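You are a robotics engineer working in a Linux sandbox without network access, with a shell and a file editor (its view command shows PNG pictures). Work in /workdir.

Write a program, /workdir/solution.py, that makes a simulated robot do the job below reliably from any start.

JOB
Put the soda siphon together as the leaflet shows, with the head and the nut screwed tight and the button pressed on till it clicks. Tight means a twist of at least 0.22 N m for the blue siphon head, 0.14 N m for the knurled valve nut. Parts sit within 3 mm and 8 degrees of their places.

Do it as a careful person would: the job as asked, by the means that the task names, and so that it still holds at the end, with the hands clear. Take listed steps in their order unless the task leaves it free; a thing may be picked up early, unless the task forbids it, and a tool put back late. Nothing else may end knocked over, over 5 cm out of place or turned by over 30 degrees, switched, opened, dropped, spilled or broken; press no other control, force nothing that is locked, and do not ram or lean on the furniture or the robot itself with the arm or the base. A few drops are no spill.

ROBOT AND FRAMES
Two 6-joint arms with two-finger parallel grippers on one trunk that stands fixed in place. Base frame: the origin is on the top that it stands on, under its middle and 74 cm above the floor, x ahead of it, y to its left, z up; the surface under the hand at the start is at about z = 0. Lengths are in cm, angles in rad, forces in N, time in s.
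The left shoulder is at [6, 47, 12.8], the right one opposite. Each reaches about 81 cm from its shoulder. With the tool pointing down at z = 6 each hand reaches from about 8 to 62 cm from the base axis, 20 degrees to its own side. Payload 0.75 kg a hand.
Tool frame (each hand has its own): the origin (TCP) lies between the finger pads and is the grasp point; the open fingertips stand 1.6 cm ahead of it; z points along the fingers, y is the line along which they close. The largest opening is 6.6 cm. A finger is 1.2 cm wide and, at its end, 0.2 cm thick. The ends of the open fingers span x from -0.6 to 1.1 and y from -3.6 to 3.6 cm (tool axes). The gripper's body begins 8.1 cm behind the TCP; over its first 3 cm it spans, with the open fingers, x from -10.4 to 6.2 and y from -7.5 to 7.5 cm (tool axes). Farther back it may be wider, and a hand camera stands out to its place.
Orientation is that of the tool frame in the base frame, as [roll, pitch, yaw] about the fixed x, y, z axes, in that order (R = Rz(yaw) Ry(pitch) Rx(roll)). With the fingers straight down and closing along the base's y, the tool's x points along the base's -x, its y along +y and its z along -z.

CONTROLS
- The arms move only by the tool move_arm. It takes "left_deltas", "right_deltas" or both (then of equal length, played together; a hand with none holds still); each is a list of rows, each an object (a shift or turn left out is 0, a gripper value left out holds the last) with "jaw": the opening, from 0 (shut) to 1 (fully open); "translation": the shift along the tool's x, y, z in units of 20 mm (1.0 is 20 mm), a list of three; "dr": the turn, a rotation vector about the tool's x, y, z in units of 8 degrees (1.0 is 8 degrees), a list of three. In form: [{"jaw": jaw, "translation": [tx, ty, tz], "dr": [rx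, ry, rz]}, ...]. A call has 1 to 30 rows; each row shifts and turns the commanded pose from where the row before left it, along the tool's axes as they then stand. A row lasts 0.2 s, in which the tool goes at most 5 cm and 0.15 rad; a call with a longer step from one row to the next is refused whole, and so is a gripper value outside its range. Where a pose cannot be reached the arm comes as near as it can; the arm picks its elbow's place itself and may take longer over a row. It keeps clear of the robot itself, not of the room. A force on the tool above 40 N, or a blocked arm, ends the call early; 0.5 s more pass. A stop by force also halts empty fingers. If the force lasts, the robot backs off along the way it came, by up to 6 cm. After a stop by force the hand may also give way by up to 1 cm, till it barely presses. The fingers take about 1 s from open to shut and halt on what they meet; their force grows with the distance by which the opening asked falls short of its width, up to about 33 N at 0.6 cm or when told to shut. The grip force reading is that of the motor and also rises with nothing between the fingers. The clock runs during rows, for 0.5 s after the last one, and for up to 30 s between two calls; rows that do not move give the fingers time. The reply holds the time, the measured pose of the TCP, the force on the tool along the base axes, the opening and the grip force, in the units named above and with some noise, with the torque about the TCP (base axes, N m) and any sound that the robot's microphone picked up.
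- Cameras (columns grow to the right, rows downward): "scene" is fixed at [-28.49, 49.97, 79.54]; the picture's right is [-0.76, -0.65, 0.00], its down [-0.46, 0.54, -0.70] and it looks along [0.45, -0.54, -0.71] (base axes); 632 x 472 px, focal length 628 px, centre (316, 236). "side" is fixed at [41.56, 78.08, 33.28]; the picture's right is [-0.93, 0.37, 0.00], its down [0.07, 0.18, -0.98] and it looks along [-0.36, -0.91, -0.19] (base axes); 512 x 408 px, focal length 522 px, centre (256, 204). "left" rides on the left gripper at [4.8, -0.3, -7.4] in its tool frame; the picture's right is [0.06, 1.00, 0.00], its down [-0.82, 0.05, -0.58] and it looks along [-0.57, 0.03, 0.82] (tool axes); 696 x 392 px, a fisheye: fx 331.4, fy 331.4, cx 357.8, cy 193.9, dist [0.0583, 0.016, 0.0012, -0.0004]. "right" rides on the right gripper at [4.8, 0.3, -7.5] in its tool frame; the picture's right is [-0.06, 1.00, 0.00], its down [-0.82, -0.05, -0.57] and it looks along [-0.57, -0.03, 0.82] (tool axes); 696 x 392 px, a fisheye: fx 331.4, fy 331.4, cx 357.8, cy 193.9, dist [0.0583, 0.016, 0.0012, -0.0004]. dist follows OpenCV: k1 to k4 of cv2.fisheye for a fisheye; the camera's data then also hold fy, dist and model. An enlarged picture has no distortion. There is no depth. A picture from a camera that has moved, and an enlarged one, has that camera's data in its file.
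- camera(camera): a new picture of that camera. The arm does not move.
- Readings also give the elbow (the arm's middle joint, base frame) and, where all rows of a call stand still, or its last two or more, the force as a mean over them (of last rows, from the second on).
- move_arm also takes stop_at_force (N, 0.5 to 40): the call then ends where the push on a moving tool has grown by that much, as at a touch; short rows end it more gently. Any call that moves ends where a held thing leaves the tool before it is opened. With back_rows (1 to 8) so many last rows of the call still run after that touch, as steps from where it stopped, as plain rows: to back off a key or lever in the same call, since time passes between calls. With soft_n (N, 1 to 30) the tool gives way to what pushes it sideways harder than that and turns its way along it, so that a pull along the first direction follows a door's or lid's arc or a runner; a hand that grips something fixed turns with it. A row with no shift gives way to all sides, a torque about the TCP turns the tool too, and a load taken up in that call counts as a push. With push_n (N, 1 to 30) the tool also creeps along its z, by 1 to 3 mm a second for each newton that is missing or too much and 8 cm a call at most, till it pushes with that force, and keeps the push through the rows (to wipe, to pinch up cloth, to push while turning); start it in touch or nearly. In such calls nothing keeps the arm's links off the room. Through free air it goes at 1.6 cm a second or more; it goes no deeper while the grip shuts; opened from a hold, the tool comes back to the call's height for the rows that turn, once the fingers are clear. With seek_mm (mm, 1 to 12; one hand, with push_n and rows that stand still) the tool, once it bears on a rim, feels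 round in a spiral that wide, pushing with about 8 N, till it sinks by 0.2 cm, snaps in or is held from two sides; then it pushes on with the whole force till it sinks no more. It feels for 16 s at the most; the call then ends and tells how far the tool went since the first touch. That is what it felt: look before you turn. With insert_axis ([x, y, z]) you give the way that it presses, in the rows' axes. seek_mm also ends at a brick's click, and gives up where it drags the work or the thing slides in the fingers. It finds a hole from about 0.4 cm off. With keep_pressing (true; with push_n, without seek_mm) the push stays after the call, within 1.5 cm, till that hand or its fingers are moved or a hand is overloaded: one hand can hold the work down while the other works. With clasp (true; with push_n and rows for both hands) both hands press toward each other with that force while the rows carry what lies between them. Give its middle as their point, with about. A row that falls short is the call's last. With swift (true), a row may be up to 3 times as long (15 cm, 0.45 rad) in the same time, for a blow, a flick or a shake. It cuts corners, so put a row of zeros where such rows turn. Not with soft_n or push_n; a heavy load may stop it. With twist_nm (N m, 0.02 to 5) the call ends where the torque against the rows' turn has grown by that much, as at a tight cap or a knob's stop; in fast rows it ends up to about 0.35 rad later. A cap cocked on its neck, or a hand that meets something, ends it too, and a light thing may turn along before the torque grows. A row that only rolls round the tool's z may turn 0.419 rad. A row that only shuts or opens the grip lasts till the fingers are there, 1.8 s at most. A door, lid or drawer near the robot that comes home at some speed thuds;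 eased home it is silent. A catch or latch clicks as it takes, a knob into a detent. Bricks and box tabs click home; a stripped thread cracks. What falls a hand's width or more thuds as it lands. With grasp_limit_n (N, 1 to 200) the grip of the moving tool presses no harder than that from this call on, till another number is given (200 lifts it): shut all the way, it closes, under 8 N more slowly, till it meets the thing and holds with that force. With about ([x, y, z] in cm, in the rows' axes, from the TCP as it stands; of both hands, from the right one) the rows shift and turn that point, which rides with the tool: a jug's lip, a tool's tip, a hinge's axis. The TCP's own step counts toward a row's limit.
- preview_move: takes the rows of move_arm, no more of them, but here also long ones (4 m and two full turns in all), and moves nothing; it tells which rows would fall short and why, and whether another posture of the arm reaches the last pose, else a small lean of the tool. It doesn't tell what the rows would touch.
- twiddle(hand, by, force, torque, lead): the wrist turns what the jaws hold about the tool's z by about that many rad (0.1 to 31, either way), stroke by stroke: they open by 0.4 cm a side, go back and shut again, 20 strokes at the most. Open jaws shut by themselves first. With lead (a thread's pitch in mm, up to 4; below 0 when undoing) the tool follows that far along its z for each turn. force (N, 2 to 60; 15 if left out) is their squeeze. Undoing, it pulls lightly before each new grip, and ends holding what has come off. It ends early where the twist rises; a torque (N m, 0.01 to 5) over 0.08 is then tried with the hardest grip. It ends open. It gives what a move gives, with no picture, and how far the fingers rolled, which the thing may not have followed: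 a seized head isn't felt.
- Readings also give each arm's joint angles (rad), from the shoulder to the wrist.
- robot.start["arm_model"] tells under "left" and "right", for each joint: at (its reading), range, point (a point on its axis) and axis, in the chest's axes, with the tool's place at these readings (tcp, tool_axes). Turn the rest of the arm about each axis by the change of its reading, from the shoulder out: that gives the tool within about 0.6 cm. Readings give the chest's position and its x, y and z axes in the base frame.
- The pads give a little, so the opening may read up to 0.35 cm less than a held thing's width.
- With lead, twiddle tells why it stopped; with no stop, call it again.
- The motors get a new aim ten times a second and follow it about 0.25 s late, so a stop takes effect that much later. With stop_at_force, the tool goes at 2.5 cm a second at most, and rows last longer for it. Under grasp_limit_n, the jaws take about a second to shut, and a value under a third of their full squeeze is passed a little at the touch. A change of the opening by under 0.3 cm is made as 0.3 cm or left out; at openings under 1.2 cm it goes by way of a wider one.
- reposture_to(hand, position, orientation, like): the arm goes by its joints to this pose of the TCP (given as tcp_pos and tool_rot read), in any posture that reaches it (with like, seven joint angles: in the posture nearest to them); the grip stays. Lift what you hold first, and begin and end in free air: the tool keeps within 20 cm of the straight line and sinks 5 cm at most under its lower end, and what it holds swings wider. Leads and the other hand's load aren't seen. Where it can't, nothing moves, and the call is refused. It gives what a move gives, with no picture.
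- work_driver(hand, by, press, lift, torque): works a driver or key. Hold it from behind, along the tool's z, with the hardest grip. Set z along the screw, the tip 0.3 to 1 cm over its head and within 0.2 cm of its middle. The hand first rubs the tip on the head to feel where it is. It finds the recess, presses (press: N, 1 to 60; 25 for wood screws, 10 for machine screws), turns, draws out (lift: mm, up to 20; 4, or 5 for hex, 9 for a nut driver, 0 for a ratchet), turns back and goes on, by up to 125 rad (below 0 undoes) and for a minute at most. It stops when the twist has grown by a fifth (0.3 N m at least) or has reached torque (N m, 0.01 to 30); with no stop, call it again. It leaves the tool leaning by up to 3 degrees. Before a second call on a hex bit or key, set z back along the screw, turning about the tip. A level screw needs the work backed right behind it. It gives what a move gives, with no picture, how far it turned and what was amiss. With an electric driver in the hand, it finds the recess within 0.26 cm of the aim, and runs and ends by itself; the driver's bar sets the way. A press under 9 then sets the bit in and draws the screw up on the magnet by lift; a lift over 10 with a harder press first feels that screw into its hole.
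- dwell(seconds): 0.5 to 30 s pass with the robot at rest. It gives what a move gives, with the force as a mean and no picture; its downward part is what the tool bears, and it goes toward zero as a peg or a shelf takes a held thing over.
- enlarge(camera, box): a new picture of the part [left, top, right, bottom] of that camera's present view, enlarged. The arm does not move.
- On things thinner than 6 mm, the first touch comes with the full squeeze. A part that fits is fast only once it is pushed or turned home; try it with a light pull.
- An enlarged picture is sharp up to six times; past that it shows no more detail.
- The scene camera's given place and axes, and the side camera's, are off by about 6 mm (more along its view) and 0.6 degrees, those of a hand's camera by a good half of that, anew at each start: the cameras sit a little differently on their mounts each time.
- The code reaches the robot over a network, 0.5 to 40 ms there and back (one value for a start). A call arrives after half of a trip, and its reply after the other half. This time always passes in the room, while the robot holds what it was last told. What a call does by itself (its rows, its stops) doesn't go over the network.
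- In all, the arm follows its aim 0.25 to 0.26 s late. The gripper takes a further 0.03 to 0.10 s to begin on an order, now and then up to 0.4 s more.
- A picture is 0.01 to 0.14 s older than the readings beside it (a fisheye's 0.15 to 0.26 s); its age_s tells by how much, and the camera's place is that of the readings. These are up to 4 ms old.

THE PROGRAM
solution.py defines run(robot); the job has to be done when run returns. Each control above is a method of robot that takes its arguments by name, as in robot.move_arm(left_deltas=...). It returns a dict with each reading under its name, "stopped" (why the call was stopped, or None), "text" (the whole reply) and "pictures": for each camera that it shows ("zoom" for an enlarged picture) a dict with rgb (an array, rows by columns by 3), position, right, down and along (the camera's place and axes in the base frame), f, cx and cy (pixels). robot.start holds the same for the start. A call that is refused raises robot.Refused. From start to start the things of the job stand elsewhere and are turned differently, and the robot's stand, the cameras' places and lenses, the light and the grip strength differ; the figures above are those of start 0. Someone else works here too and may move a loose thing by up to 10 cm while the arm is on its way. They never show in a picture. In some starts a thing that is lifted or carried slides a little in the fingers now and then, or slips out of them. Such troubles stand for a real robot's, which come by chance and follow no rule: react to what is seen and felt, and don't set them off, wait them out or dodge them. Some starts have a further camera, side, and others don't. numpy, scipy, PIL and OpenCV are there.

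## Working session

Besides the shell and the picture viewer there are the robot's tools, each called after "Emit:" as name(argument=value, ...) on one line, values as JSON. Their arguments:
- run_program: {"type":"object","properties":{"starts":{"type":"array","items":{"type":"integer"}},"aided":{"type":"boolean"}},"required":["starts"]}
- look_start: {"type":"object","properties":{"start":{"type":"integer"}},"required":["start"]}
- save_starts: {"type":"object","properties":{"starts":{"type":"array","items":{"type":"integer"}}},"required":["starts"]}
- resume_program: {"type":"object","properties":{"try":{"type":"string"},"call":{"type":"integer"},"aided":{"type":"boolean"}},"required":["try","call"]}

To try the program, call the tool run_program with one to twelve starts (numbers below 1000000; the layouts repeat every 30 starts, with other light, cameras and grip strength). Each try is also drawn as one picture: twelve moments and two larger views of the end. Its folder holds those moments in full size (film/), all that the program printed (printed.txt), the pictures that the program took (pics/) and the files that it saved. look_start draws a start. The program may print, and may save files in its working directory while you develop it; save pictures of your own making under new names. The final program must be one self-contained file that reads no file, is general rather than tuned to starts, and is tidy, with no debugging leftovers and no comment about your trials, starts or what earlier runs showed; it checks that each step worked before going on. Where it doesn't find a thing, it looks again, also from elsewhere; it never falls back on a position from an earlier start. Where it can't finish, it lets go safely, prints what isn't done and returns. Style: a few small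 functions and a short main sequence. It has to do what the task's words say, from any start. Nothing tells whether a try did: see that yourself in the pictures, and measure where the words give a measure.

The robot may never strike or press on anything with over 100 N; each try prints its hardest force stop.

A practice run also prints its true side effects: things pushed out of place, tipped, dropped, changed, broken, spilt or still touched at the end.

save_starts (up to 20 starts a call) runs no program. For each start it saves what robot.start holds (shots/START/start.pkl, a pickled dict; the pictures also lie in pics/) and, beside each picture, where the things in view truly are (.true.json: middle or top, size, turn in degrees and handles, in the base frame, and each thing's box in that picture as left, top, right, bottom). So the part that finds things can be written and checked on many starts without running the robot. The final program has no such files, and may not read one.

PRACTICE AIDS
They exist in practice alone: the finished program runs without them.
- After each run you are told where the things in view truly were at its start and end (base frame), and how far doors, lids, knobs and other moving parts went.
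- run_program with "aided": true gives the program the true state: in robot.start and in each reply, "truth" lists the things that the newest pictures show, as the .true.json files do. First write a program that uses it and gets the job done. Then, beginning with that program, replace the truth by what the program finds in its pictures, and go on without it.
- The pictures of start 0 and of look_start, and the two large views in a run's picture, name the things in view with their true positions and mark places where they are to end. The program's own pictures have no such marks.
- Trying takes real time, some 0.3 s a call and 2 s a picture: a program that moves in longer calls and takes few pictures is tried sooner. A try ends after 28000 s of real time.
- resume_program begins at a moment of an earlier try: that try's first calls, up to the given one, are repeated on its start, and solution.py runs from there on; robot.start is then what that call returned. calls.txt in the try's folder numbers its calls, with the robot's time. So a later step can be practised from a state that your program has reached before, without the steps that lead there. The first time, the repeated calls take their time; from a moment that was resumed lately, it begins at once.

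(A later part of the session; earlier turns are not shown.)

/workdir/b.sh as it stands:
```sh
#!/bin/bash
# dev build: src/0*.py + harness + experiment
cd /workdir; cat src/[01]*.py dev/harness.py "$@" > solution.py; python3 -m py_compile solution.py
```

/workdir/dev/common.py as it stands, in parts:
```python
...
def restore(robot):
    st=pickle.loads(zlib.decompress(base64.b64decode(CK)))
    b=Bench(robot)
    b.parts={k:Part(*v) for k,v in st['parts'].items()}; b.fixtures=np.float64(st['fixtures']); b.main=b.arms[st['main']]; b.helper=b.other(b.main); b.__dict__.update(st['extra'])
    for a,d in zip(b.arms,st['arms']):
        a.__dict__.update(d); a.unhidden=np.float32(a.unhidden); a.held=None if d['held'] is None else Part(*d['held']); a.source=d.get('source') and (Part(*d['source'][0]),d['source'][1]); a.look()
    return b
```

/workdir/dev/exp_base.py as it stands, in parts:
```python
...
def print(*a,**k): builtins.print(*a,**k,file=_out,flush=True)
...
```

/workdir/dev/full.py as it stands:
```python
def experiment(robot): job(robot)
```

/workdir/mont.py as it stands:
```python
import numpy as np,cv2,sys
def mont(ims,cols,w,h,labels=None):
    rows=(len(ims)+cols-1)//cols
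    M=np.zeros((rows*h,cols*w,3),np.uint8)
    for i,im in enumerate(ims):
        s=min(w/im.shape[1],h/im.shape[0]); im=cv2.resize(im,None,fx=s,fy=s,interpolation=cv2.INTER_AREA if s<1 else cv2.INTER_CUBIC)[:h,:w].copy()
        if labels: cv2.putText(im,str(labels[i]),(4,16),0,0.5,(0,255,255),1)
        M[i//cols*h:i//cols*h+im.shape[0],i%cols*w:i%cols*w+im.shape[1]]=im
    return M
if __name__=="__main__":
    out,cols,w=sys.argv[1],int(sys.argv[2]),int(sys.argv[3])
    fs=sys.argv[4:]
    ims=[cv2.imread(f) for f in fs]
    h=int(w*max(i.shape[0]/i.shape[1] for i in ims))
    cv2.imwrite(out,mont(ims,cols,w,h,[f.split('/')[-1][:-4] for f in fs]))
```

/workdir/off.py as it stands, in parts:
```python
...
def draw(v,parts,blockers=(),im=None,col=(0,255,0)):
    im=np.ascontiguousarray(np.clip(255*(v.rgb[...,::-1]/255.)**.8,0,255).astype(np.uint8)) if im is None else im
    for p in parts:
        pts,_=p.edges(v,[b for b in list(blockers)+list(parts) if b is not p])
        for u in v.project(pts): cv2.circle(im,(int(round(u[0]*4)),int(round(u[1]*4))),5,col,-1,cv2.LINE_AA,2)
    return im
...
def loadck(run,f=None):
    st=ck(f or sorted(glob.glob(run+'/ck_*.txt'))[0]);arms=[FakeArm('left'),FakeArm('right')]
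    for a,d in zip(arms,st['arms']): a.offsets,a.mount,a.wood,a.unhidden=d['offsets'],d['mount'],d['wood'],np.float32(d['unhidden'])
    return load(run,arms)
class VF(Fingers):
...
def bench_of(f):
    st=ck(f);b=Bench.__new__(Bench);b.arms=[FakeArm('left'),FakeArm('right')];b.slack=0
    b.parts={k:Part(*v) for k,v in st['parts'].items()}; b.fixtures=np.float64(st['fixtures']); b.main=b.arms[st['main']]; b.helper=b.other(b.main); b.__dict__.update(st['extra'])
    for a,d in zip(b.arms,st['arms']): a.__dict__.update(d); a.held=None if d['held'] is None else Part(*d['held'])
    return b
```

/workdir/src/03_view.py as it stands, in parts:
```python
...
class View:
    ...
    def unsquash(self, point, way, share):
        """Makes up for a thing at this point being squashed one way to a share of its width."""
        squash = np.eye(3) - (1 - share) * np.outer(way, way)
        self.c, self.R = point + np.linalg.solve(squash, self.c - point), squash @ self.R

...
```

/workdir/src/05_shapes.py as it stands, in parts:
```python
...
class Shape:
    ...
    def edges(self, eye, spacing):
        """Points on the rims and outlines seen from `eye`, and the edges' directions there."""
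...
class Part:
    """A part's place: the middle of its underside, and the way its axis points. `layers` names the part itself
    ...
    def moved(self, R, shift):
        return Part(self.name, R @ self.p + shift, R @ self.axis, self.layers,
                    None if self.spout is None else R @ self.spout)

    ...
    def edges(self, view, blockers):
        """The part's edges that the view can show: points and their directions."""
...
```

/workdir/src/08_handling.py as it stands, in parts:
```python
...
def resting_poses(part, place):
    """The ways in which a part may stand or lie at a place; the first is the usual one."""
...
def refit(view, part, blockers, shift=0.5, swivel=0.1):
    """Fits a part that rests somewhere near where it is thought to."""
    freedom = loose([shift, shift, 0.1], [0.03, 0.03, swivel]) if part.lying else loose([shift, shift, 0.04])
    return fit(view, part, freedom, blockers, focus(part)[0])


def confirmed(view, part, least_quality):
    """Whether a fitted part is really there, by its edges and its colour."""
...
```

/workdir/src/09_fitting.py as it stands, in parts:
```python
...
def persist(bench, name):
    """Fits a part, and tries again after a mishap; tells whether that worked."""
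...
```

```bash
cd /workdir && cat > t27.py <<'EOF'
from off import *
arms,views,truth=loadck('runs/026_start73'); b=bench_of('runs/026_start73/ck_seal1.txt')
v=[v for v in views if v.n==179][0]; w=[v for v in views if v.n<179 and v.fisheye][-1]
others=[VF(v)]+[p for k,p in b.parts.items() if k!='seal']
fits=sorted([refit(v,g,others,.7,.2) for g in resting_poses(b.parts['seal'],np.array([24.45,-13.38,0]))],key=lambda f:-f.quality)
for f in fits[:4]: print(f.p,f.axis,f.quality,confirmed(v,f,.4),len(f.edges(v,others)[0]))
print(v.truth['seal']['centre'],v.truth['button']['centre'])
cv2.imwrite('v/a.png',mont([draw(v,[f],others) for f in fits[:3]]+[w.rgb[...,::-1]],4,400,360))
EOF
python3 t27.py
```

```text
[ 25.5 -14.3  -0. ] [0. 0. 1.] 0.7243519191165997 False 101
[ 25.53 -14.87   1.5 ] [-0.06  1.   -0.01] 0.5089486490409166 False 81
[ 25.46 -13.96   1.49] [ 0.07 -1.    0.01] 0.5013584734748336 False 81
[ 24.67 -13.98   1.49] [ 0.68 -0.73 -0.  ] 0.47771678411435337 True 100
[25.8, -14.6, 0.5] [25.1, 25.3, 0.8]
```

View /workdir/v/a.png

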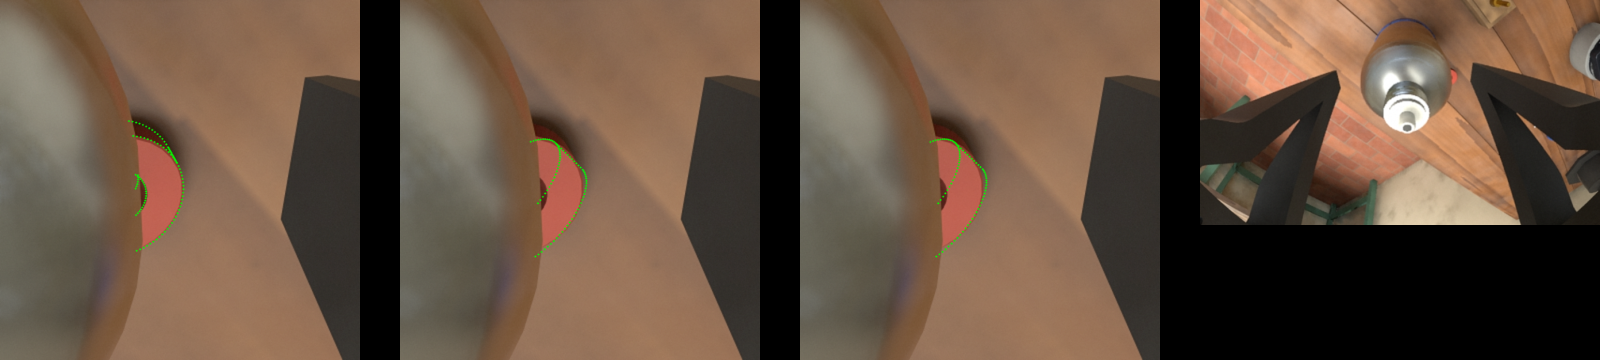

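```bash
cd /workdir && cat > dev/seal.py <<'EOF'
def experiment(robot):
    b=restore(robot); b.misses=[]
    persist(b,'seal')
EOF
head -1 runs/026_start73/ck_seal0.txt; ./b.sh dev/common.py runs/026_start73/ck_seal0.txt dev/seal.py
```

```text
N0=128
```

Emit:
resume_program(try="runs/026_start73", call=128, aided=true)

```text
start 73: the program ran to its end; ended at 283 s after 51 calls; force stops 0; side effects: none; picture: runs/027_start73/film.png
truly, at the start (base frame, cm): steel siphon bottle middle [30.0, -16.0, 8.8], turned 144.0 degrees; dip tube middle [14.0, -27.2, 9.2], turned 90.0 degrees; red neck seal middle [18.7, -13.6, 0.5], turned -174.0 degrees; brass valve pin middle [14.0, -20.8, 6.4], turned 90.0 degrees; blue siphon head middle [14.7, 10.1, 1.6], turned -30.0 degrees; knurled valve nut middle [4.0, 22.5, 0.9], turned -144.0 degrees; red thumb button middle [25.1, 25.3, 0.8], turned 96.0 degrees
truly, at the end (base frame, cm): steel siphon bottle middle [27.5, -22.9, 8.8], turned 141.0 degrees; dip tube middle [27.5, -22.9, 10.3], turned 93.0 degrees; red neck seal middle [27.5, -22.9, 18.4], turned 161.0 degrees; brass valve pin middle [14.0, -20.8, 6.4], turned 90.0 degrees; blue siphon head middle [14.7, 10.1, 1.6], turned -30.0 degrees; knurled valve nut middle [4.0, 22.5, 0.9], turned -144.0 degrees; red thumb button middle [25.1, 25.3, 0.8], turned 96.0 degrees
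```

```bash
cd /workdir && cut -c1-200 runs/027_start73/out.txt
```

```text
CHECKPOINT seal0 call 130 t 215.8
find seal 6 [ 18.5 -13.5   0. ] [(0.66, 0.0), (0.35, 1.5), (0.35, 1.6)]
found seal [ 18.53 -13.46  -0.03] [0. 0. 1.] 0.66 terr [-0.17  0.14 -0.08] tilt 0
pick seal 9 right 1.68 0 [ 18.45 -13.44  -0.08] [-0.08  0.02 -0.06] 0.82 terr [-0.25  0.16 -0.13] tilt 0
pick seal 12 right 1.68 0 [ 18.48 -13.46  -0.08] [-0.05 -0.   -0.06] 0.81 terr [-0.22  0.14 -0.13] tilt 0
[13] at grip p [ 18.47 -13.43   1.75] e [-0.01  0.03  0.03] er [-0.   -0.08  0.16] lag [ 2 -3  2  5 -6  4] F [1.3, 3.9, 6.7] M [-0.44, 0.11, 0.06] o 6.59 0.1
[14] gripped p [ 18.49 -13.41   1.69] e [ 0.01  0.05 -0.03] er [ 0.22 -0.07 -0.02] lag [ 3 -3  0  3  0  3] F [1.8, 1.1, 8.7] M [-0.03, 0.04, 0.03] o 2.72 9.8
[15] lifted p [ 18.4  -13.38   4.71] e [-0.07  0.08 -0.01] er [-0.1   0.09  0.02] lag [  1 -35 -12   2   1   2] F [0.0, -2.8, -10.3] M [0.46, -0.06, 0.01] o 2.66 9.9
CHECKPOINT seal_held call 143 t 241.4
held seal 18 [0.07 0.17 1.73] [ 0.02  0.   -1.  ] was [0.06 0.   1.77] [-0. -0. -1.] 0.78 0.78 terr [-0.28  0.37 -0.05] tilt 0
stack 19 [ 27.22 -22.55  -0.01] [-0.08 -0.13 -0.01] 0.54 terr [-0.28  0.25 -0.06] tilt 0 [('tube', np.float64(1.56), 1.5, 0)] 141.0
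[22] above p [ 27.43 -22.48  21.47] e [ 0.02  0.02 -0.02] er [ 0.09  0.08 -0.18] lag [ -2  -2 -14  -4   5   1] F [-9.5, -10.3, -9.0] M [0.44, -0.28, 0.05] o 2.66 10.0
[23] press 6 z 21.08 e [ 0.09 -0.08 -0.12] push -3 F [1.8, 4.0, 7.5]
[24] press 6 z 20.74 e [ 0.02  0.04 -0.07] push -1 F [3.2, 2.4, 7.8]
[25] press 6 z 20.57 e [0.02 0.03 0.1 ] push 2 F [-1.9, -1.4, 6.7]
[26] press 6 z 20.51 e [0.03 0.06 0.21] push 5 F [3.7, 3.2, 12.4]
bears at 18.78 [18.8, 19.8] 1 [ 0.   0.  10.5]
CHECKPOINT seal_on call 157 t 260.6
stack 32 [ 27.22 -22.56   0.05] [-0.03 -0.07  0.05] 0.62 terr [-0.28  0.24  0.  ] tilt 0 [('seal', np.float64(18.78), 18.8, 1)] 141.0
[37] press 7 z 22.07 e [-0.02  0.13 -0.02] push -0 F [1.5, 3.1, 8.4]
[38] press 7 z 21.97 e [0.07 0.07 0.21] push 5 F [6.9, 10.3, 5.6]
[39] press 7 z 21.69 e [0.02 0.04 0.05] push 1 F [10.6, 11.4, 7.5]
[40] press 7 z 21.50 e [-0.01  0.01  0.13] push 3 F [9.6, 10.9, 6.7]
[41] press 7 z 21.35 e [0.04 0.07 0.16] push 4 F [0.6, 4.5, 12.6]
[42] press 7 z 21.31 e [0.08 0.06 0.28] push 6 F [1.6, 3.1, 12.4]
[43] shove 16 p [ 27.32 -22.4   21.14] F [7.5, 8.7, 21.8]
[44] shove 16 p [ 27.28 -22.4   21.  ] F [10.5, 12.4, 25.3]
[45] shove 16 p [ 27.28 -22.4   20.99] F [10.9, 12.1, 25.6]
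tamp seal miss 0.49 [18.4, 19.4] 1 [ 0.  -0.1 10.1]
[46] shove 22 p [ 27.19 -22.49  20.78] F [10.2, 11.0, 26.9]
[47] shove 22 p [ 27.13 -22.6   20.51] F [11.8, 14.0, 27.7]
[48] shove 22 p [ 27.12 -22.61  20.5 ] F [11.1, 12.9, 32.7]
tamp seal miss 0.00 [17.9, 18.9] 0 [-0.1 -0.2  9.6]
wall 80 s cpu 4 s
```

```bash
cd /workdir && ./b.sh dev/common.py dev/full.py && cat S.py
```

```text
# summary of dev runs: S.py 026
import sys,glob,pickle,re,os
for run in sorted(glob.glob('/workdir/runs/'+sys.argv[1]+'*')):
    L=pickle.load(open(run+'/log.pkl','rb')); out=open(run+'/out.txt').read().split('\n')
    print('==',os.path.basename(run),'calls',len(L),'t',L[-1][2].get('time_s'),open(run+'/printed.txt').read().strip().split('\n')[-1][:80],out[-2])
    s=''
    for l in out:
        if l.startswith('CHECKPOINT') and re.search(r'\d call',l): s+=' '+l.split()[1]+'@'+l.split()[3]
        elif l.startswith('move'): s+=' mv'+l.split()[2][0]
        elif l.startswith('held'): s+=' s'
        elif l.startswith('TROUBLE'): s+='\n   !! '+l.split('{')[0][8:].replace('; the commanded pose is now the measured one','')[:150]+'\n  '
        elif 'HEARD' in l: s+=' <'+l.split('HEARD ')[1]+'>'
        elif l.startswith('Traceback') or 'Error' in l: s+='\n   '+l
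    print(s)
    short=[k['n'] for n,k,r in L if 'short by' in r.get('text','')]
    if short: print('   SHORT',short[:12])
```

Emit:
run_program(starts=[75,76,77,79,80,82], aided=true)

```text
start 75: the program ran to its end; ended at 929 s after 575 calls; force stops 0; side effects: none; picture: runs/028_start75/film.png
truly, at the start (base frame, cm): steel siphon bottle middle [28.9, 21.1, 8.8], turned -82.0 degrees; dip tube middle [21.0, 32.2, 9.2], turned -90.0 degrees; red neck seal middle [9.7, 11.8, 0.5], turned 87.0 degrees; brass valve pin middle [21.0, 25.8, 6.4], turned -90.0 degrees; blue siphon head middle [2.3, -10.2, 1.6], turned 138.0 degrees; knurled valve nut middle [16.5, 10.2, 0.9], turned 81.0 degrees; red thumb button middle [21.8, 3.8, 0.8], turned 71.0 degrees; leaflet middle [48.7, 3.9, 13.3], turned -85.0 degrees
truly, at the end (base frame, cm): steel siphon bottle middle [1.2, 19.7, 8.8], turned 138.0 degrees; dip tube middle [1.2, 19.7, 10.3], turned 145.0 degrees; red neck seal middle [1.3, 19.7, 18.3], turned -160.0 degrees; brass valve pin middle [1.2, 19.7, 22.5], turned 149.0 degrees; blue siphon head middle [2.6, 18.6, 19.3], turned -39.0 degrees; knurled valve nut middle [1.2, 19.7, 22.3], turned 161.0 degrees; red thumb button middle [1.2, 19.7, 24.7], turned 64.0 degrees; leaflet middle [48.7, 3.9, 13.3], turned -85.0 degrees
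The siphon is put together.

start 76: the program ran to its end; ended at 280 s after 182 calls; force stops 0; side effects: sif seal is still touched; picture: runs/028_start76/film.png
truly, at the start (base frame, cm): steel siphon bottle middle [18.1, 3.5, 8.8], turned -4.0 degrees; dip tube middle [16.0, 27.2, 9.2], turned -90.0 degrees; red neck seal middle [7.3, 7.9, 0.5], turned 112.0 degrees; brass valve pin middle [16.0, 20.8, 6.4], turned -90.0 degrees; blue siphon head middle [7.5, -18.5, 1.6], turned 134.0 degrees; knurled valve nut middle [10.1, -31.0, 0.9], turned 159.0 degrees; red thumb button middle [2.3, -29.4, 0.8], turned 36.0 degrees; leaflet middle [38.2, 13.1, 13.3], turned -87.0 degrees
truly, at the end (base frame, cm): steel siphon bottle middle [2.2, 19.6, 8.8], turned -31.0 degrees; dip tube middle [2.2, 19.6, 10.3], turned -107.0 degrees; red neck seal middle [3.1, 16.5, 22.1], turned 128.0 degrees; brass valve pin middle [16.0, 20.8, 6.4], turned -90.0 degrees; blue siphon head middle [7.5, -18.5, 1.6], turned 134.0 degrees; knurled valve nut middle [10.1, -31.0, 0.9], turned 159.0 degrees; red thumb button middle [2.3, -29.4, 0.8], turned 36.0 degrees; leaflet middle [38.2, 13.1, 13.3], turned -87.0 degrees
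(part)[0])
  File "solution.py", line 782, in fit
    uv, normals, motion = edge_motion(view, guess, pivot, freedom, blockers)
                          ~~~~~~~~~~~^^^^^^^^^^^^^^^^^^^^^^^^^^^^^^^^^^^^^^^
  File "solution.py", line 729, in edge_motion
    points, ways = part.edges(view, blockers)
                   ~~~~~~~~~~^^^^^^^^^^^^^^^^
  File "solution.py", line 681, in edges
    layers = [(SHAPES[name].edges((view.c - self.at(level)) @ R, 0.07), level) for name, level in self.layers.items()]
                                   ^^^^^^
AttributeError: 'NoneType' object has no attribute 'c'

start 77: the program ran to its end; ended at 898 s after 558 calls; force stops 0; side effects: none; picture: runs/028_start77/film.png
truly, at the start (base frame, cm): steel siphon bottle middle [13.3, 4.7, 8.8], turned 42.0 degrees; dip tube middle [21.0, 22.2, 9.2], turned -90.0 degrees; red neck seal middle [0.8, 25.8, 0.5], turned -36.0 degrees; brass valve pin middle [21.0, 15.8, 6.4], turned -90.0 degrees; blue siphon head middle [31.8, -6.0, 1.6], turned 19.0 degrees; knurled valve nut middle [5.6, -7.2, 0.9], turned 128.0 degrees; red thumb button middle [18.9, -20.4, 0.8], turned 117.0 degrees; leaflet middle [49.0, -18.1, 13.3], turned -88.0 degrees
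truly, at the end (base frame, cm): steel siphon bottle middle [6.5, 17.0, 8.8], turned -38.0 degrees; dip tube middle [6.5, 17.0, 10.3], turned -158.0 degrees; red neck seal middle [6.5, 17.0, 18.3], turned 48.0 degrees; brass valve pin middle [6.5, 17.0, 22.5], turned 160.0 degrees; blue siphon head middle [8.0, 16.0, 19.3], turned -34.0 degrees; knurled valve nut middle [6.5, 17.0, 22.3], turned -18.0 degrees; red thumb button middle [6.5, 17.0, 24.7], turned 157.0 degrees; leaflet middle [49.0, -18.1, 13.3], turned -88.0 degrees
The siphon is put together.

start 79: the program ran to its end; ended at 1009 s after 625 calls; force stops 0; side effects: none; picture: runs/028_start79/film.png
truly, at the start (base frame, cm): steel siphon bottle middle [18.6, 4.4, 8.8], turned -73.0 degrees; dip tube middle [16.0, 27.2, 9.2], turned -90.0 degrees; red neck seal middle [8.5, 4.4, 0.5], turned 105.0 degrees; brass valve pin middle [16.0, 20.8, 6.4], turned -90.0 degrees; blue siphon head middle [18.7, -13.6, 1.6], turned -100.0 degrees; knurled valve nut middle [-1.6, -32.1, 0.9], turned -132.0 degrees; red thumb button middle [4.3, -7.2, 0.8], turned 97.0 degrees; leaflet middle [41.7, 1.7, 13.3], turned -87.0 degrees
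truly, at the end (base frame, cm): steel siphon bottle middle [1.4, 18.1, 8.8], turned -176.0 degrees; dip tube middle [1.5, 18.1, 10.3], turned 174.0 degrees; red neck seal middle [1.6, 18.1, 18.3], turned -94.0 degrees; brass valve pin middle [1.4, 18.1, 22.5], turned 179.0 degrees; blue siphon head middle [2.2, 16.5, 19.3], turned -65.0 degrees; knurled valve nut middle [1.4, 18.1, 22.3], turned 119.0 degrees; red thumb button middle [1.4, 18.1, 24.7], turned 49.0 degrees; leaflet middle [41.7, 1.7, 13.3], turned -87.0 degrees
The siphon is put together.

start 80: the program ran to its end; ended at 907 s after 564 calls; force stops 0; side effects: none; picture: runs/028_start80/film.png
truly, at the start (base frame, cm): steel siphon bottle middle [15.8, 12.2, 8.8], turned 111.0 degrees; dip tube middle [16.0, 32.2, 9.2], turned -90.0 degrees; red neck seal middle [0.1, 25.1, 0.5], turned 79.0 degrees; brass valve pin middle [16.0, 25.8, 6.4], turned -90.0 degrees; blue siphon head middle [15.8, -7.7, 1.6], turned -91.0 degrees; knurled valve nut middle [27.2, 7.8, 0.9], turned -137.0 degrees; red thumb button middle [8.6, -20.5, 0.8], turned 118.0 degrees; leaflet middle [43.2, 5.2, 13.3], turned -87.0 degrees
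truly, at the end (base frame, cm): steel siphon bottle middle [5.7, 17.2, 8.8], turned 64.0 degrees; dip tube middle [5.8, 17.2, 10.3], turned -152.0 degrees; red neck seal middle [5.7, 17.3, 18.3], turned 172.0 degrees; brass valve pin middle [5.7, 17.2, 22.5], turned 159.0 degrees; blue siphon head middle [7.1, 18.3, 19.3], turned 37.0 degrees; knurled valve nut middle [5.7, 17.2, 22.3], turned 45.0 degrees; red thumb button middle [5.7, 17.2, 24.7], turned 58.0 degrees; leaflet middle [43.2, 5.2, 13.3], turned -87.0 degrees
The siphon is put together.

start 82: the program ran to its end; ended at 1138 s after 702 calls; force stops 0; side effects: none; picture: runs/028_start82/film.png
truly, at the start (base frame, cm): steel siphon bottle middle [2.8, 27.5, 8.8], turned -67.0 degrees; dip tube middle [4.0, -27.2, 9.2], turned 90.0 degrees; red neck seal middle [25.5, 1.4, 0.5], turned 152.0 degrees; brass valve pin middle [4.0, -20.8, 6.4], turned 90.0 degrees; blue siphon head middle [11.9, 10.7, 1.6], turned -149.0 degrees; knurled valve nut middle [17.8, 38.1, 0.9], turned 13.0 degrees; red thumb button middle [20.7, 18.8, 0.8], turned 9.0 degrees
truly, at the end (base frame, cm): steel siphon bottle middle [17.1, -20.9, 8.8], turned -162.0 degrees; dip tube middle [17.1, -20.9, 10.3], turned 5.0 degrees; red neck seal middle [17.0, -21.0, 18.3], turned -16.0 degrees; brass valve pin middle [17.1, -20.9, 22.5], turned -44.0 degrees; blue siphon head middle [18.7, -20.2, 19.3], turned 24.0 degrees; knurled valve nut middle [17.1, -20.9, 22.3], turned 162.0 degrees; red thumb button middle [17.1, -20.9, 24.7], turned 37.0 degrees
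the seal is not home
The siphon is put together.
```

```bash
cd /workdir; python3 S.py 028; tail -45 runs/028_start76/out.txt | cut -c1-220 | grep -v "^ "; grep -n "seal" runs/028_start82/out.txt | cut -c1-200 | sed 's/{.*//'
```

```text
== 028_start75 calls 576 t 928.9 The siphon is put together. wall 1053 s cpu 52 s
 bottle0@58 mvl tube0@89 s seal0@126 mvl s head0@197 mvr mvl s pin0@366 s nut0@403 s button0@527 s <snap>
== 028_start76 calls 183 t None AttributeError: 'NoneType' object has no attribute 'c' wall 323 s cpu 23 s
 bottle0@58 mvl tube0@92 s seal0@124 s s s s
   Traceback (most recent call last):
   AttributeError: 'NoneType' object has no attribute 'c'
== 028_start77 calls 559 t 898.2 The siphon is put together. wall 1002 s cpu 51 s
 bottle0@58 mvl tube0@91 s seal0@126 s head0@174 mvr s pin0@311 s nut0@350 mvr s button0@482 mvr s <snap>
== 028_start79 calls 626 t 1008.6 The siphon is put together. wall 1136 s cpu 57 s
 bottle0@58 mvl tube0@90 s seal0@124 mvl s head0@199 mvr mvr s pin0@379 s nut0@413 mvr s button0@548 mvr s <snap>
== 028_start80 calls 565 t 906.7 The siphon is put together. wall 1031 s cpu 53 s
 bottle0@58 mvl tube0@91 s seal0@126 s head0@177 mvr mvl s pin0@352 s nut0@385 s button0@494 mvr s <snap>
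== 028_start82 calls 703 t 1138.0 The siphon is put together. wall 1256 s cpu 67 s
 bottle0@58 mvl mvr tube0@114 s seal0@147 s <thud>
   !! 203 the seal is not home 
   seal1@203 mvr s head0@280 mvl mvl s pin0@445 s nut0@484 mvl s button0@630 mvl s <snap>
[174] press 6 z 21.01 e [-0.06  0.01  0.25] push 5 F [-2.1, -10.2, 10.6]
bears at 19.46 [19.1, 20.1] 1 [ 0.  -0.4 10.8]
[175] twist 0.40 [ 2.22 19.77 19.55] j5 -0.53 tilt 18.5 push 7 F [-3.6, 6.4, 5.9] M 0.02 lag 0.13 o 2.42
[176] press 6 z 21.00 e [ 0.01 -0.    0.18] push 4 F [1.7, 0.9, 13.9]
[177] press 6 z 21.01 e [ 0.02 -0.07  0.29] push 6 F [-0.5, 0.2, 14.0]
bears at 19.47 [19.1, 20.0] 1 [-0.2 -0.4 10.8]
held seal 182 [0.47 0.1  1.42] [-0.38 -0.01 -0.92] was [0.42 0.04 1.49] [-0.31 -0.01 -0.95] 0.59 0.59 terr [-0.33  0.3   0.3 ] tilt 1
Traceback (most recent call last):
AttributeError: 'NoneType' object has no attribute 'c'

wall 323 s cpu 23 s
52:CHECKPOINT seal0 call 147 t 257.8
53:find seal 152 [25.   1.5  0. ] [(0.85, 0.0), (0.36, 1.5), (0.35, 1.6)]
54:found seal [25.26  1.27 -0.03] [0. 0. 1.] 0.85 terr [-0.24 -0.13 -0.08] tilt 0
55:pick seal 156 right 1.19 0 [25.21  1.54 -0.04] [-0.05  0.27 -0.02] 0.89 terr [-0.29  0.14 -0.09] tilt 0
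56:pick seal 159 right 1.19 0 [25.26  1.52 -0.02] [-0.    0.25  0.  ] 0.87 terr [-0.24  0.12 -0.07] tilt 0
60:CHECKPOINT seal_held call 165 t 293.6
61:held seal 168 [-0.12  0.13  1.77] [ 0.03 -0.   -1.  ] was [-0.11  0.    1.93] [ 0.01 -0.   -1.  ] 0.75 0.75 terr [-0.5   0.04 -0.05] tilt 0
76:CHECKPOINT seal_on call 187 t 319.4
77:stack 190 [ 17.32 -19.74  -0.03] [-0.71 -0.05 -0.03] 0.47 terr [-0.48 -0.04 -0.08] tilt 0 [('seal', np.float64(17.83), 18.7, 18)] -137.0
84:tamp seal miss -0.77 [18.7, 20.7] 18 [ 0.7 -0.2 10.9]
85:tamp seal miss -0.77 [18.7, 20.7] 18 [ 0.7 -0.2 10.9]
86:tamp seal miss -0.77 [18.7, 20.7] 18 [ 0.7 -0.2 10.9]
87:TROUBLE 203 the seal is not home 
88:CHECKPOINT seal1 call 203 t 336.0
89:find seal 207 [ 17.32 -19.74   0.  ] [(0.0, 0.0), (0.0, 1.6), (0.0, 1.6)]
90:find seal 208 [ 24.52 -27.74   0.  ] [(0.61, 0.0), (0.39, 1.6), (0.38, 1.5)]
91:found seal [ 24.71 -27.72  -0.02] [0. 0. 1.] 0.61 terr [  6.21  -7.82 -19.27] tilt 18
92:move seal right (np.float64(-0.14211939776176596), -0.3) [ 27.79 -26.93   1.85] [ 0.74 29.62  1.85 -0.5  -0.3 ]
93:pick seal 211 right -0.14 -0.3 [ 24.85 -27.68  -0.09] [ 0.14  0.04 -0.07] 0.91 terr [  6.35  -7.78 -19.34] tilt 18
94:pick seal 214 right -0.14 -0.3 [ 24.83 -27.7   -0.08] [ 0.11  0.02 -0.06] 0.94 terr [  6.33  -7.8  -19.33] tilt 18
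104:find seal 235 [ 27.98 -26.91   0.  ] [(0.78, 0.0), (0.4, 1.6), (0.39, 1.5)]
105:found seal [ 27.99 -26.76  -0.07] [0. 0. 1.] 0.78 terr [-0.21  0.04 -0.12] tilt 180
106:pick seal 238 right -0.04 0 [ 28.03 -26.74  -0.15] [ 0.05  0.01 -0.08] 0.91 terr [-0.17  0.06 -0.2 ] tilt 180
107:pick seal 241 right -0.04 0 [ 28.03 -26.77  -0.07] [ 0.04 -0.02 -0.  ] 0.91 terr [-0.17  0.03 -0.12] tilt 180
111:CHECKPOINT seal_held call 247 t 398.3
112:held seal 250 [-0.2   0.1   1.91] [ 0.02  0.   -1.  ] was [-0.02 -0.    1.87] [-0.  0. -1.] 0.81 0.82 terr [-0.47  0.05 -0.18] tilt 180
124:CHECKPOINT seal_on call 265 t 421.4
125:stack 268 [ 17.34 -19.57  -0.03] [-0.03  0.03 -0.03] 0.62 terr [-0.36  0.13 -0.08] tilt 0 [('seal', np.float64(18.53), 18.7, 179)] -137.0
134:tamp seal miss -0.04 [17.9, 18.8] 180 [ 0.  -0.1  9.5]
168:stack 352 [ 17.37 -19.93  -0.01] [ 0.03 -0.37 -0.01] 0.62 terr [-0.33 -0.23 -0.06] tilt 0 [('seal', 18.0, 17.9, 180)] -137.0
```

```bash
cd /workdir && sed -n '/seal0/,$p' runs/028_start76/out.txt | cut -c1-200 | head -62; sed -n 57,86p runs/028_start82/out.txt | cut -c1-200
```

```text
CHECKPOINT seal0 call 124 t 206.1
find seal 128 [7.5 7.5 0. ] [(0.56, 0.0), (0.32, 1.6), (0.32, 1.5)]
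found seal [ 7.42  7.84 -0.03] [0. 0. 1.] 0.56 terr [ 0.12 -0.06 -0.08] tilt 0
pick seal 131 left -1.53 0 [ 7.6   7.95 -0.04] [ 0.18  0.11 -0.02] 0.53 terr [ 0.3   0.05 -0.09] tilt 0
pick seal 134 left -1.53 0 [ 7.61  7.97 -0.04] [ 0.19  0.14 -0.01] 0.41 terr [ 0.31  0.07 -0.09] tilt 0
[137] at grip p [7.57 8.04 1.68] e [-0.04  0.07 -0.04] er [ 0.28 -0.02 -0.02] lag [ -4  -3 -13   4   3  -4] F [-2.4, 15.2, 0.3] M [-0.36, -0.09, -0.04] o 6.59 0.1
[138] gripped p [7.66 7.95 1.67] e [ 0.05 -0.03 -0.05] er [ 0.3   0.1  -0.13] lag [-1 -6 -8  2  1  3] F [-0.9, 7.4, 2.2] M [-0.11, -0.04, 0.01] o 2.46 10.1
[139] lifted p [7.63 7.93 4.53] e [ 0.02 -0.04 -0.19] er [-0.   -0.26  0.12] lag [  2 -39 -16   2  10  -3] F [1.8, 2.1, -9.8] M [-0.39, 0.06, 0.01] o 2.42 9.5
CHECKPOINT seal_held call 139 t 228.1
held seal 142 [0.28 0.06 1.59] [-0.11 -0.01 -0.99] was [0.02 0.   1.71] [ 0.01 -0.   -1.  ] 0.64 0.67 terr [-0.26  0.05  0.24] tilt 0
stack 143 [ 1.98 19.5  -0.02] [-0.14  0.28 -0.02] 0.52 terr [-0.22 -0.1  -0.07] tilt 0 [('tube', np.float64(1.28), 1.5, 0)] -30.0
[144] above p [ 1.9  19.36 21.11] e [-0.05 -0.02  0.01] er [-0.21 -0.03 -0.05] lag [  1 -22   1  -2  -3   2] F [-0.5, -14.2, 7.4] M [0.39, -0.02, -0.04] o 2.42 9.8
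[145] press 6 z 21.04 e [ 0.   -0.11  0.21] push 5 F [-2.0, -2.2, 17.2]
bears at 19.43 [19.1, 20.0] 0 [ 0.1 -0.4 10.8]
[146] twist 0.40 [ 1.92 19.42 19.43] j5 0.02 tilt 6.3 push 7 F [-2.5, -13.0, 15.7] M 0.00 lag 0.14 o 2.42
[147] press 6 z 21.06 e [-0.04 -0.01  0.29] push 6 F [-3.3, -11.5, 9.4]
bears at 19.45 [19.1, 20.0] 0 [-0.1 -0.3 10.8]
[148] twist 0.40 [ 1.97 19.68 19.45] j5 -0.42 tilt 6.8 push 7 F [-2.6, 2.3, 4.2] M -0.03 lag 0.10 o 2.42
[149] press 6 z 21.05 e [-0.01  0.05  0.26] push 6 F [-0.1, 5.1, 12.7]
bears at 19.45 [19.1, 20.0] 0 [-0.2 -0.1 10.8]
held seal 154 [0.38 0.07 1.56] [-0.22 -0.01 -0.97] was [0.28 0.06 1.59] [-0.11 -0.01 -0.99] 0.64 0.65 terr [-0.28  0.12  0.3 ] tilt 1
stack 155 [ 1.97 19.5  -0.01] [-0.01 -0.   -0.01] 0.53 terr [-0.23 -0.1  -0.06] tilt 0 [('tube', np.float64(1.28), 1.5, 0)] -31.0
[157] above p [ 1.81 19.51 21.1 ] e [ 0.04 -0.02  0.02] er [-0.2   0.24  0.33] lag [  1 -24   3   0  -3   1] F [-4.4, -12.6, 6.3] M [0.29, -0.15, 0.01] o 2.42 10.1
[158] press 6 z 21.10 e [ 0.03 -0.12  0.27] push 6 F [1.0, 1.9, 13.0]
bears at 19.50 [19.0, 20.3] 6 [ 0.  -0.4 10.9]
[159] twist 0.40 [ 1.77 19.53 19.49] j5 0.03 tilt 12.9 push 7 F [-3.7, -13.3, 17.4] M 0.00 lag 0.12 o 2.42
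[160] press 6 z 21.06 e [-0.04 -0.07  0.24] push 5 F [-1.8, -6.6, 12.6]
bears at 19.46 [19.1, 20.1] 3 [-0.3 -0.3 10.8]
[161] twist 0.40 [ 1.87 19.85 19.47] j5 -0.46 tilt 13.2 push 7 F [-3.6, 5.6, 5.5] M -0.02 lag 0.11 o 2.42
[162] press 6 z 21.05 e [-0.03  0.11  0.25] push 6 F [1.5, 8.0, 9.2]
bears at 19.44 [19.1, 20.0] 1 [-0.5 -0.1 10.8]
held seal 167 [0.42 0.04 1.49] [-0.31 -0.01 -0.95] was [0.38 0.07 1.56] [-0.22 -0.01 -0.97] 0.57 0.58 terr [-0.31  0.2   0.27] tilt 0
stack 168 [ 1.98 19.51 -0.01] [ 0.01  0.01 -0.01] 0.64 terr [-0.22 -0.09 -0.06] tilt 0 [('tube', np.float64(1.28), 1.5, 0)] -31.0
[171] above p [ 2.07 19.53 21.06] e [0.01 0.04 0.03] er [-0.32 -0.03  0.08] lag [ -5   6 -18   6  -3  -7] F [-0.2, 8.4, -3.7] M [0.38, -0.21, 0.02] o 2.42 10.1
[172] press 6 z 21.06 e [ 0.02 -0.07  0.27] push 6 F [-3.1, -1.5, 13.1]
bears at 19.52 [19.0, 20.3] 5 [ 0.3 -0.5 10.9]
[173] twist 0.40 [ 2.08 19.51 19.49] j5 0.02 tilt 17.6 push 7 F [-4.3, -14.0, 16.8] M 0.02 lag 0.18 o 2.42
[174] press 6 z 21.01 e [-0.06  0.01  0.25] push 5 F [-2.1, -10.2, 10.6]
bears at 19.46 [19.1, 20.1] 1 [ 0.  -0.4 10.8]
[175] twist 0.40 [ 2.22 19.77 19.55] j5 -0.53 tilt 18.5 push 7 F [-3.6, 6.4, 5.9] M 0.02 lag 0.13 o 2.42
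[176] press 6 z 21.00 e [ 0.01 -0.    0.18] push 4 F [1.7, 0.9, 13.9]
[177] press 6 z 21.01 e [ 0.02 -0.07  0.29] push 6 F [-0.5, 0.2, 14.0]
bears at 19.47 [19.1, 20.0] 1 [-0.2 -0.4 10.8]
held seal 182 [0.47 0.1  1.42] [-0.38 -0.01 -0.92] was [0.42 0.04 1.49] [-0.31 -0.01 -0.95] 0.59 0.59 terr [-0.33  0.3   0.3 ] tilt 1
Traceback (most recent call last):
  File "solution.py", line 1812, in run
    try: experiment(P)
         ~~~~~~~~~~^^^
  File "solution.py", line 1840, in experiment
    def experiment(robot): job(robot)
                           ~~~^^^^^^^
  File "solution.py", line 1774, in run
    while undone and persist(bench, undone[0]):
                     ~~~~~~~^^^^^^^^^^^^^^^^^^
  File "solution.py", line 1748, in persist
    install(bench, name)
    ~~~~~~~^^^^^^^^^^^^^
  File "solution.py", line 1704, in install
    mate(bench)
    ~~~~^^^^^^^
  File "solution.py", line 1599, in mate
    sight(bench, heading)
[163] at grip p [25.13  1.61  1.92] e [-0.13  0.09  0.2 ] er [ 0.12 -0.01  0.44] lag [-12   3   5  -6   6   8] F [-5.8, -4.8, 7.0] M [0.41, -0.27, 0.09] o 6.53 0.0
[164] gripped p [25.5   1.32  1.91] e [ 0.24 -0.2   0.19] er [-0.44 -0.03 -0.37] lag [-5  2  8 -2 -4  0] F [-4.5, -8.0, 8.8] M [0.5, -0.02, -0.04] o 2.64 9.9
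[165] lifted p [25.12  1.5   4.45] e [-0.14 -0.02 -0.27] er [-0.34  0.22  0.12] lag [  2 -50 -15   1   2  -3] F [-1.5, -2.8, -10.2] M [0.45, -0.12, -0.09] o 2.57 10.5
CHECKPOINT seal_held call 165 t 293.6
held seal 168 [-0.12  0.13  1.77] [ 0.03 -0.   -1.  ] was [-0.11  0.    1.93] [ 0.01 -0.   -1.  ] 0.75 0.75 terr [-0.5   0.04 -0.05] tilt 0
stack 169 [ 18.08 -19.75  -0.03] [-0.28 -0.32 -0.03] 0.43 terr [-0.52 -0.15 -0.08] tilt 0 [('tube', np.float64(1.73), 1.5, 0)] -137.0
[174] above p [ 18.26 -19.85  21.76] e [ 0.05 -0.03  0.06] er [0.11 0.17 0.37] lag [ -1 -26   1  -1   2   3] F [3.8, 10.4, 1.3] M [0.36, -0.27, -0.02] o 2.57 10.3
[175] press 6 z 21.64 e [0.03 0.08 0.15] push 3 F [6.1, 11.6, 7.0]
[176] press 6 z 21.44 e [0.04 0.1  0.07] push 2 F [0.1, 1.5, 8.3]
[177] press 6 z 21.15 e [ 0.05  0.06 -0.02] push -0 F [1.6, 1.3, 7.4]
[178] press 6 z 20.93 e [0.06 0.03 0.05] push 1 F [1.4, 2.6, 8.4]
[179] press 6 z 20.60 e [-0.09  0.14 -0.06] push -1 F [1.3, 1.1, 6.9]
[180] press 6 z 20.31 e [-0.06  0.04 -0.02] push -0 F [-1.2, 3.8, 9.2]
[181] press 6 z 20.06 e [-0.04  0.06  0.02] push 1 F [-0.8, 3.1, 8.9]
[182] press 6 z 19.83 e [-0.02  0.06  0.04] push 1 F [-0.5, 6.3, 13.6]
[183] press 6 z 19.63 e [-0.05  0.04  0.07] push 2 F [1.4, 6.6, 15.0]
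[184] press 6 z 19.60 e [-0.05  0.05  0.24] push 5 F [-0.6, 3.9, 17.0]
bears at 17.83 [18.7, 20.7] 18 [ 0.7 -0.2 10.9]
[186] HEARD thud
CHECKPOINT seal_on call 187 t 319.4
stack 190 [ 17.32 -19.74  -0.03] [-0.71 -0.05 -0.03] 0.47 terr [-0.48 -0.04 -0.08] tilt 0 [('seal', np.float64(17.83), 18.7, 18)] -137.0
[195] press 7 z 21.01 e [-0.04  0.01  0.03] push 1 F [-0.9, 1.8, 8.5]
[196] press 7 z 20.77 e [0.01 0.02 0.08] push 2 F [0.2, 0.9, 8.7]
[197] press 7 z 20.52 e [0.04 0.09 0.07] push 2 F [1.4, 1.4, 8.4]
[198] press 7 z 20.27 e [0.01 0.03 0.07] push 1 F [-0.2, 2.5, 8.3]
[199] press 7 z 20.03 e [0.04 0.04 0.08] push 2 F [-0.8, 1.8, 8.1]
[200] press 7 z 19.73 e [0.05 0.04 0.02] push 0 F [0.6, 1.9, 7.6]
tamp seal miss -0.77 [18.7, 20.7] 18 [ 0.7 -0.2 10.9]
tamp seal miss -0.77 [18.7, 20.7] 18 [ 0.7 -0.2 10.9]
tamp seal miss -0.77 [18.7, 20.7] 18 [ 0.7 -0.2 10.9]
```

```bash
cd /workdir && cat > t28.py <<'EOF'
from off import *
ims=[]
for run,n,held in (('028_start76',142,([0.28,0.06,1.59],[-0.11,-0.01,-0.99])),('028_start76',142,([0.02,0.0,1.71],[0,0,-1])),('028_start82',168,([-0.12,0.13,1.77],[0.03,0,-1]))):
    arms,views,truth=loadck('runs/'+run)
    v=[v for v in views if v.n==n][0]; p,R=v.tool; f=VF(v); f.opening=2.9; v.unsquash(p,R[:,1],v.opening/2.9)
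    ims.append(draw(v,[Part('seal',*held).moved(R,p)],[f]))
v=[v for v in views if v.n==169][0]
ims.append(draw(v,[Part('bottle',[18.08,-19.75,-0.03],layers={'bottle':0,'tube':1.73})],[VF(v)]))
print(v.truth['tube'],v.truth['bottle'])
cv2.imwrite('v/a.png',mont(ims,4,420,420))
EOF
python3 t28.py; sed -n '/tube0/,/seal0/p' runs/028_start82/out.txt | cut -c1-200
```

```text
{'name': 'dip tube', 'centre': [18.5, -19.7, 10.3], 'size': [2.9, 2.9, 17.6], 'yaw': 56.0, 'tilt': 0, 'foot_top_z': [1.5, 19.1]} {'name': 'steel siphon bottle', 'centre': [18.6, -19.6, 8.8], 'size': [9.6, 9.4, 17.5], 'yaw': -137.0, 'tilt': 0, 'foot_top_z': [0.0, 17.5]}
CHECKPOINT tube0 call 114 t 214.6
find tube 118 [  4.  -27.    0.4] [(0.58, 0.0)]
found tube [  3.68 -27.39   0.39] [0. 0. 1.] 0.58 terr [-0.32 -0.19 -0.01] tilt 0
pick tube 121 right 1.69 0 [  3.69 -27.36   0.37] [ 0.01  0.03 -0.02] 0.54 terr [-0.31 -0.16 -0.03] tilt 0
pick tube 124 right 1.69 0 [  3.72 -27.36   0.36] [ 0.03  0.03 -0.03] 0.52 terr [-0.28 -0.16 -0.04] tilt 0
[125] at grip p [  3.76 -27.31  18.84] e [0.04 0.05 0.03] er [ 0.34  0.1  -0.39] lag [ 0  7  1  2 -1 -7] F [0.3, 0.4, 8.8] M [-0.44, 0.0, 0.01] o 6.6 0.0
[126] gripped p [  3.73 -27.31  18.72] e [ 0.01  0.05 -0.09] er [-0.01  0.06 -0.04] lag [-2  2  0  2 -2 -2] F [-0.4, 1.7, 6.6] M [-0.02, 0.01, 0.01] o 1.06 28.8
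[127] lifted p [  3.55 -27.39  25.28] e [-0.17 -0.03 -0.03] er [-0.19  0.16  0.41] lag [ -2   3 -16   0   3  -2] F [0.8, -9.2, -10.5] M [0.44, 0.11, -0.02] o 1.06 28.5
CHECKPOINT tube_held call 127 t 230.9
held tube 130 [ 0.   -0.04 18.5 ] [ 0.    0.01 -1.  ] was [ 0.05 -0.02 18.36] [ 0.  0. -1.] 0.8 0.8 terr [-0.47 -0.01  0.01] tilt 0
stack 131 [ 18.13 -19.64  -0.06] [-0.05  0.   -0.02] 0.74 terr [-0.47 -0.04 -0.11] tilt 0 [('bottle', 0.0, 0.0, 0)] -137.0
[133] above p [ 18.05 -19.59  36.57] e [-0.04  0.01 -0.03] er [ 0.27 -0.3  -0.04] lag [  3 -30   2   0  -3   1] F [7.8, 14.8, 15.9] M [-0.41, 0.22, 0.1] o 1.06 29.0
[134] press 8 z 36.14 e [ 0.06  0.05 -0.07] push -1 F [5.3, 15.2, 15.2]
[135] press 8 z 35.77 e [ 0.07  0.13 -0.04] push -1 F [8.0, 15.6, 15.7]
[136] press 8 z 35.36 e [-0.04  0.21 -0.04] push -1 F [8.2, 14.7, 14.8]
[137] press 8 z 34.96 e [ 0.17  0.15 -0.05] push -1 F [6.5, 16.0, 14.4]
[139] press 8 z 20.74 e [0.01 0.11 0.05] push 1 F [6.9, 15.1, 7.9]
[140] press 8 z 20.69 e [0.05 0.11 0.31] push 7 F [5.6, 8.9, 9.1]
bears at 2.19 [2.2, 19.8] 0 [-0.1  0.2  2.2]
[141] twist 0.40 [ 18.24 -19.75   2.  ] j5 -0.01 tilt 0.3 push 7 F [0.5, 1.8, 3.2] M 0.01 lag 0.10 o 1.06
[142] press 8 z 20.49 e [0.11 0.05 0.2 ] push 4 F [2.9, 3.7, 6.6]
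[143] press 8 z 20.28 e [0.07 0.05 0.15] push 3 F [2.8, 4.6, 7.8]
[144] press 8 z 20.23 e [0.11 0.12 0.31] push 7 F [1.8, 3.2, 7.8]
bears at 1.73 [1.7, 19.4] 1 [0.  0.2 1.7]
CHECKPOINT tube_on call 147 t 257.8
CHECKPOINT seal0 call 147 t 257.8
```

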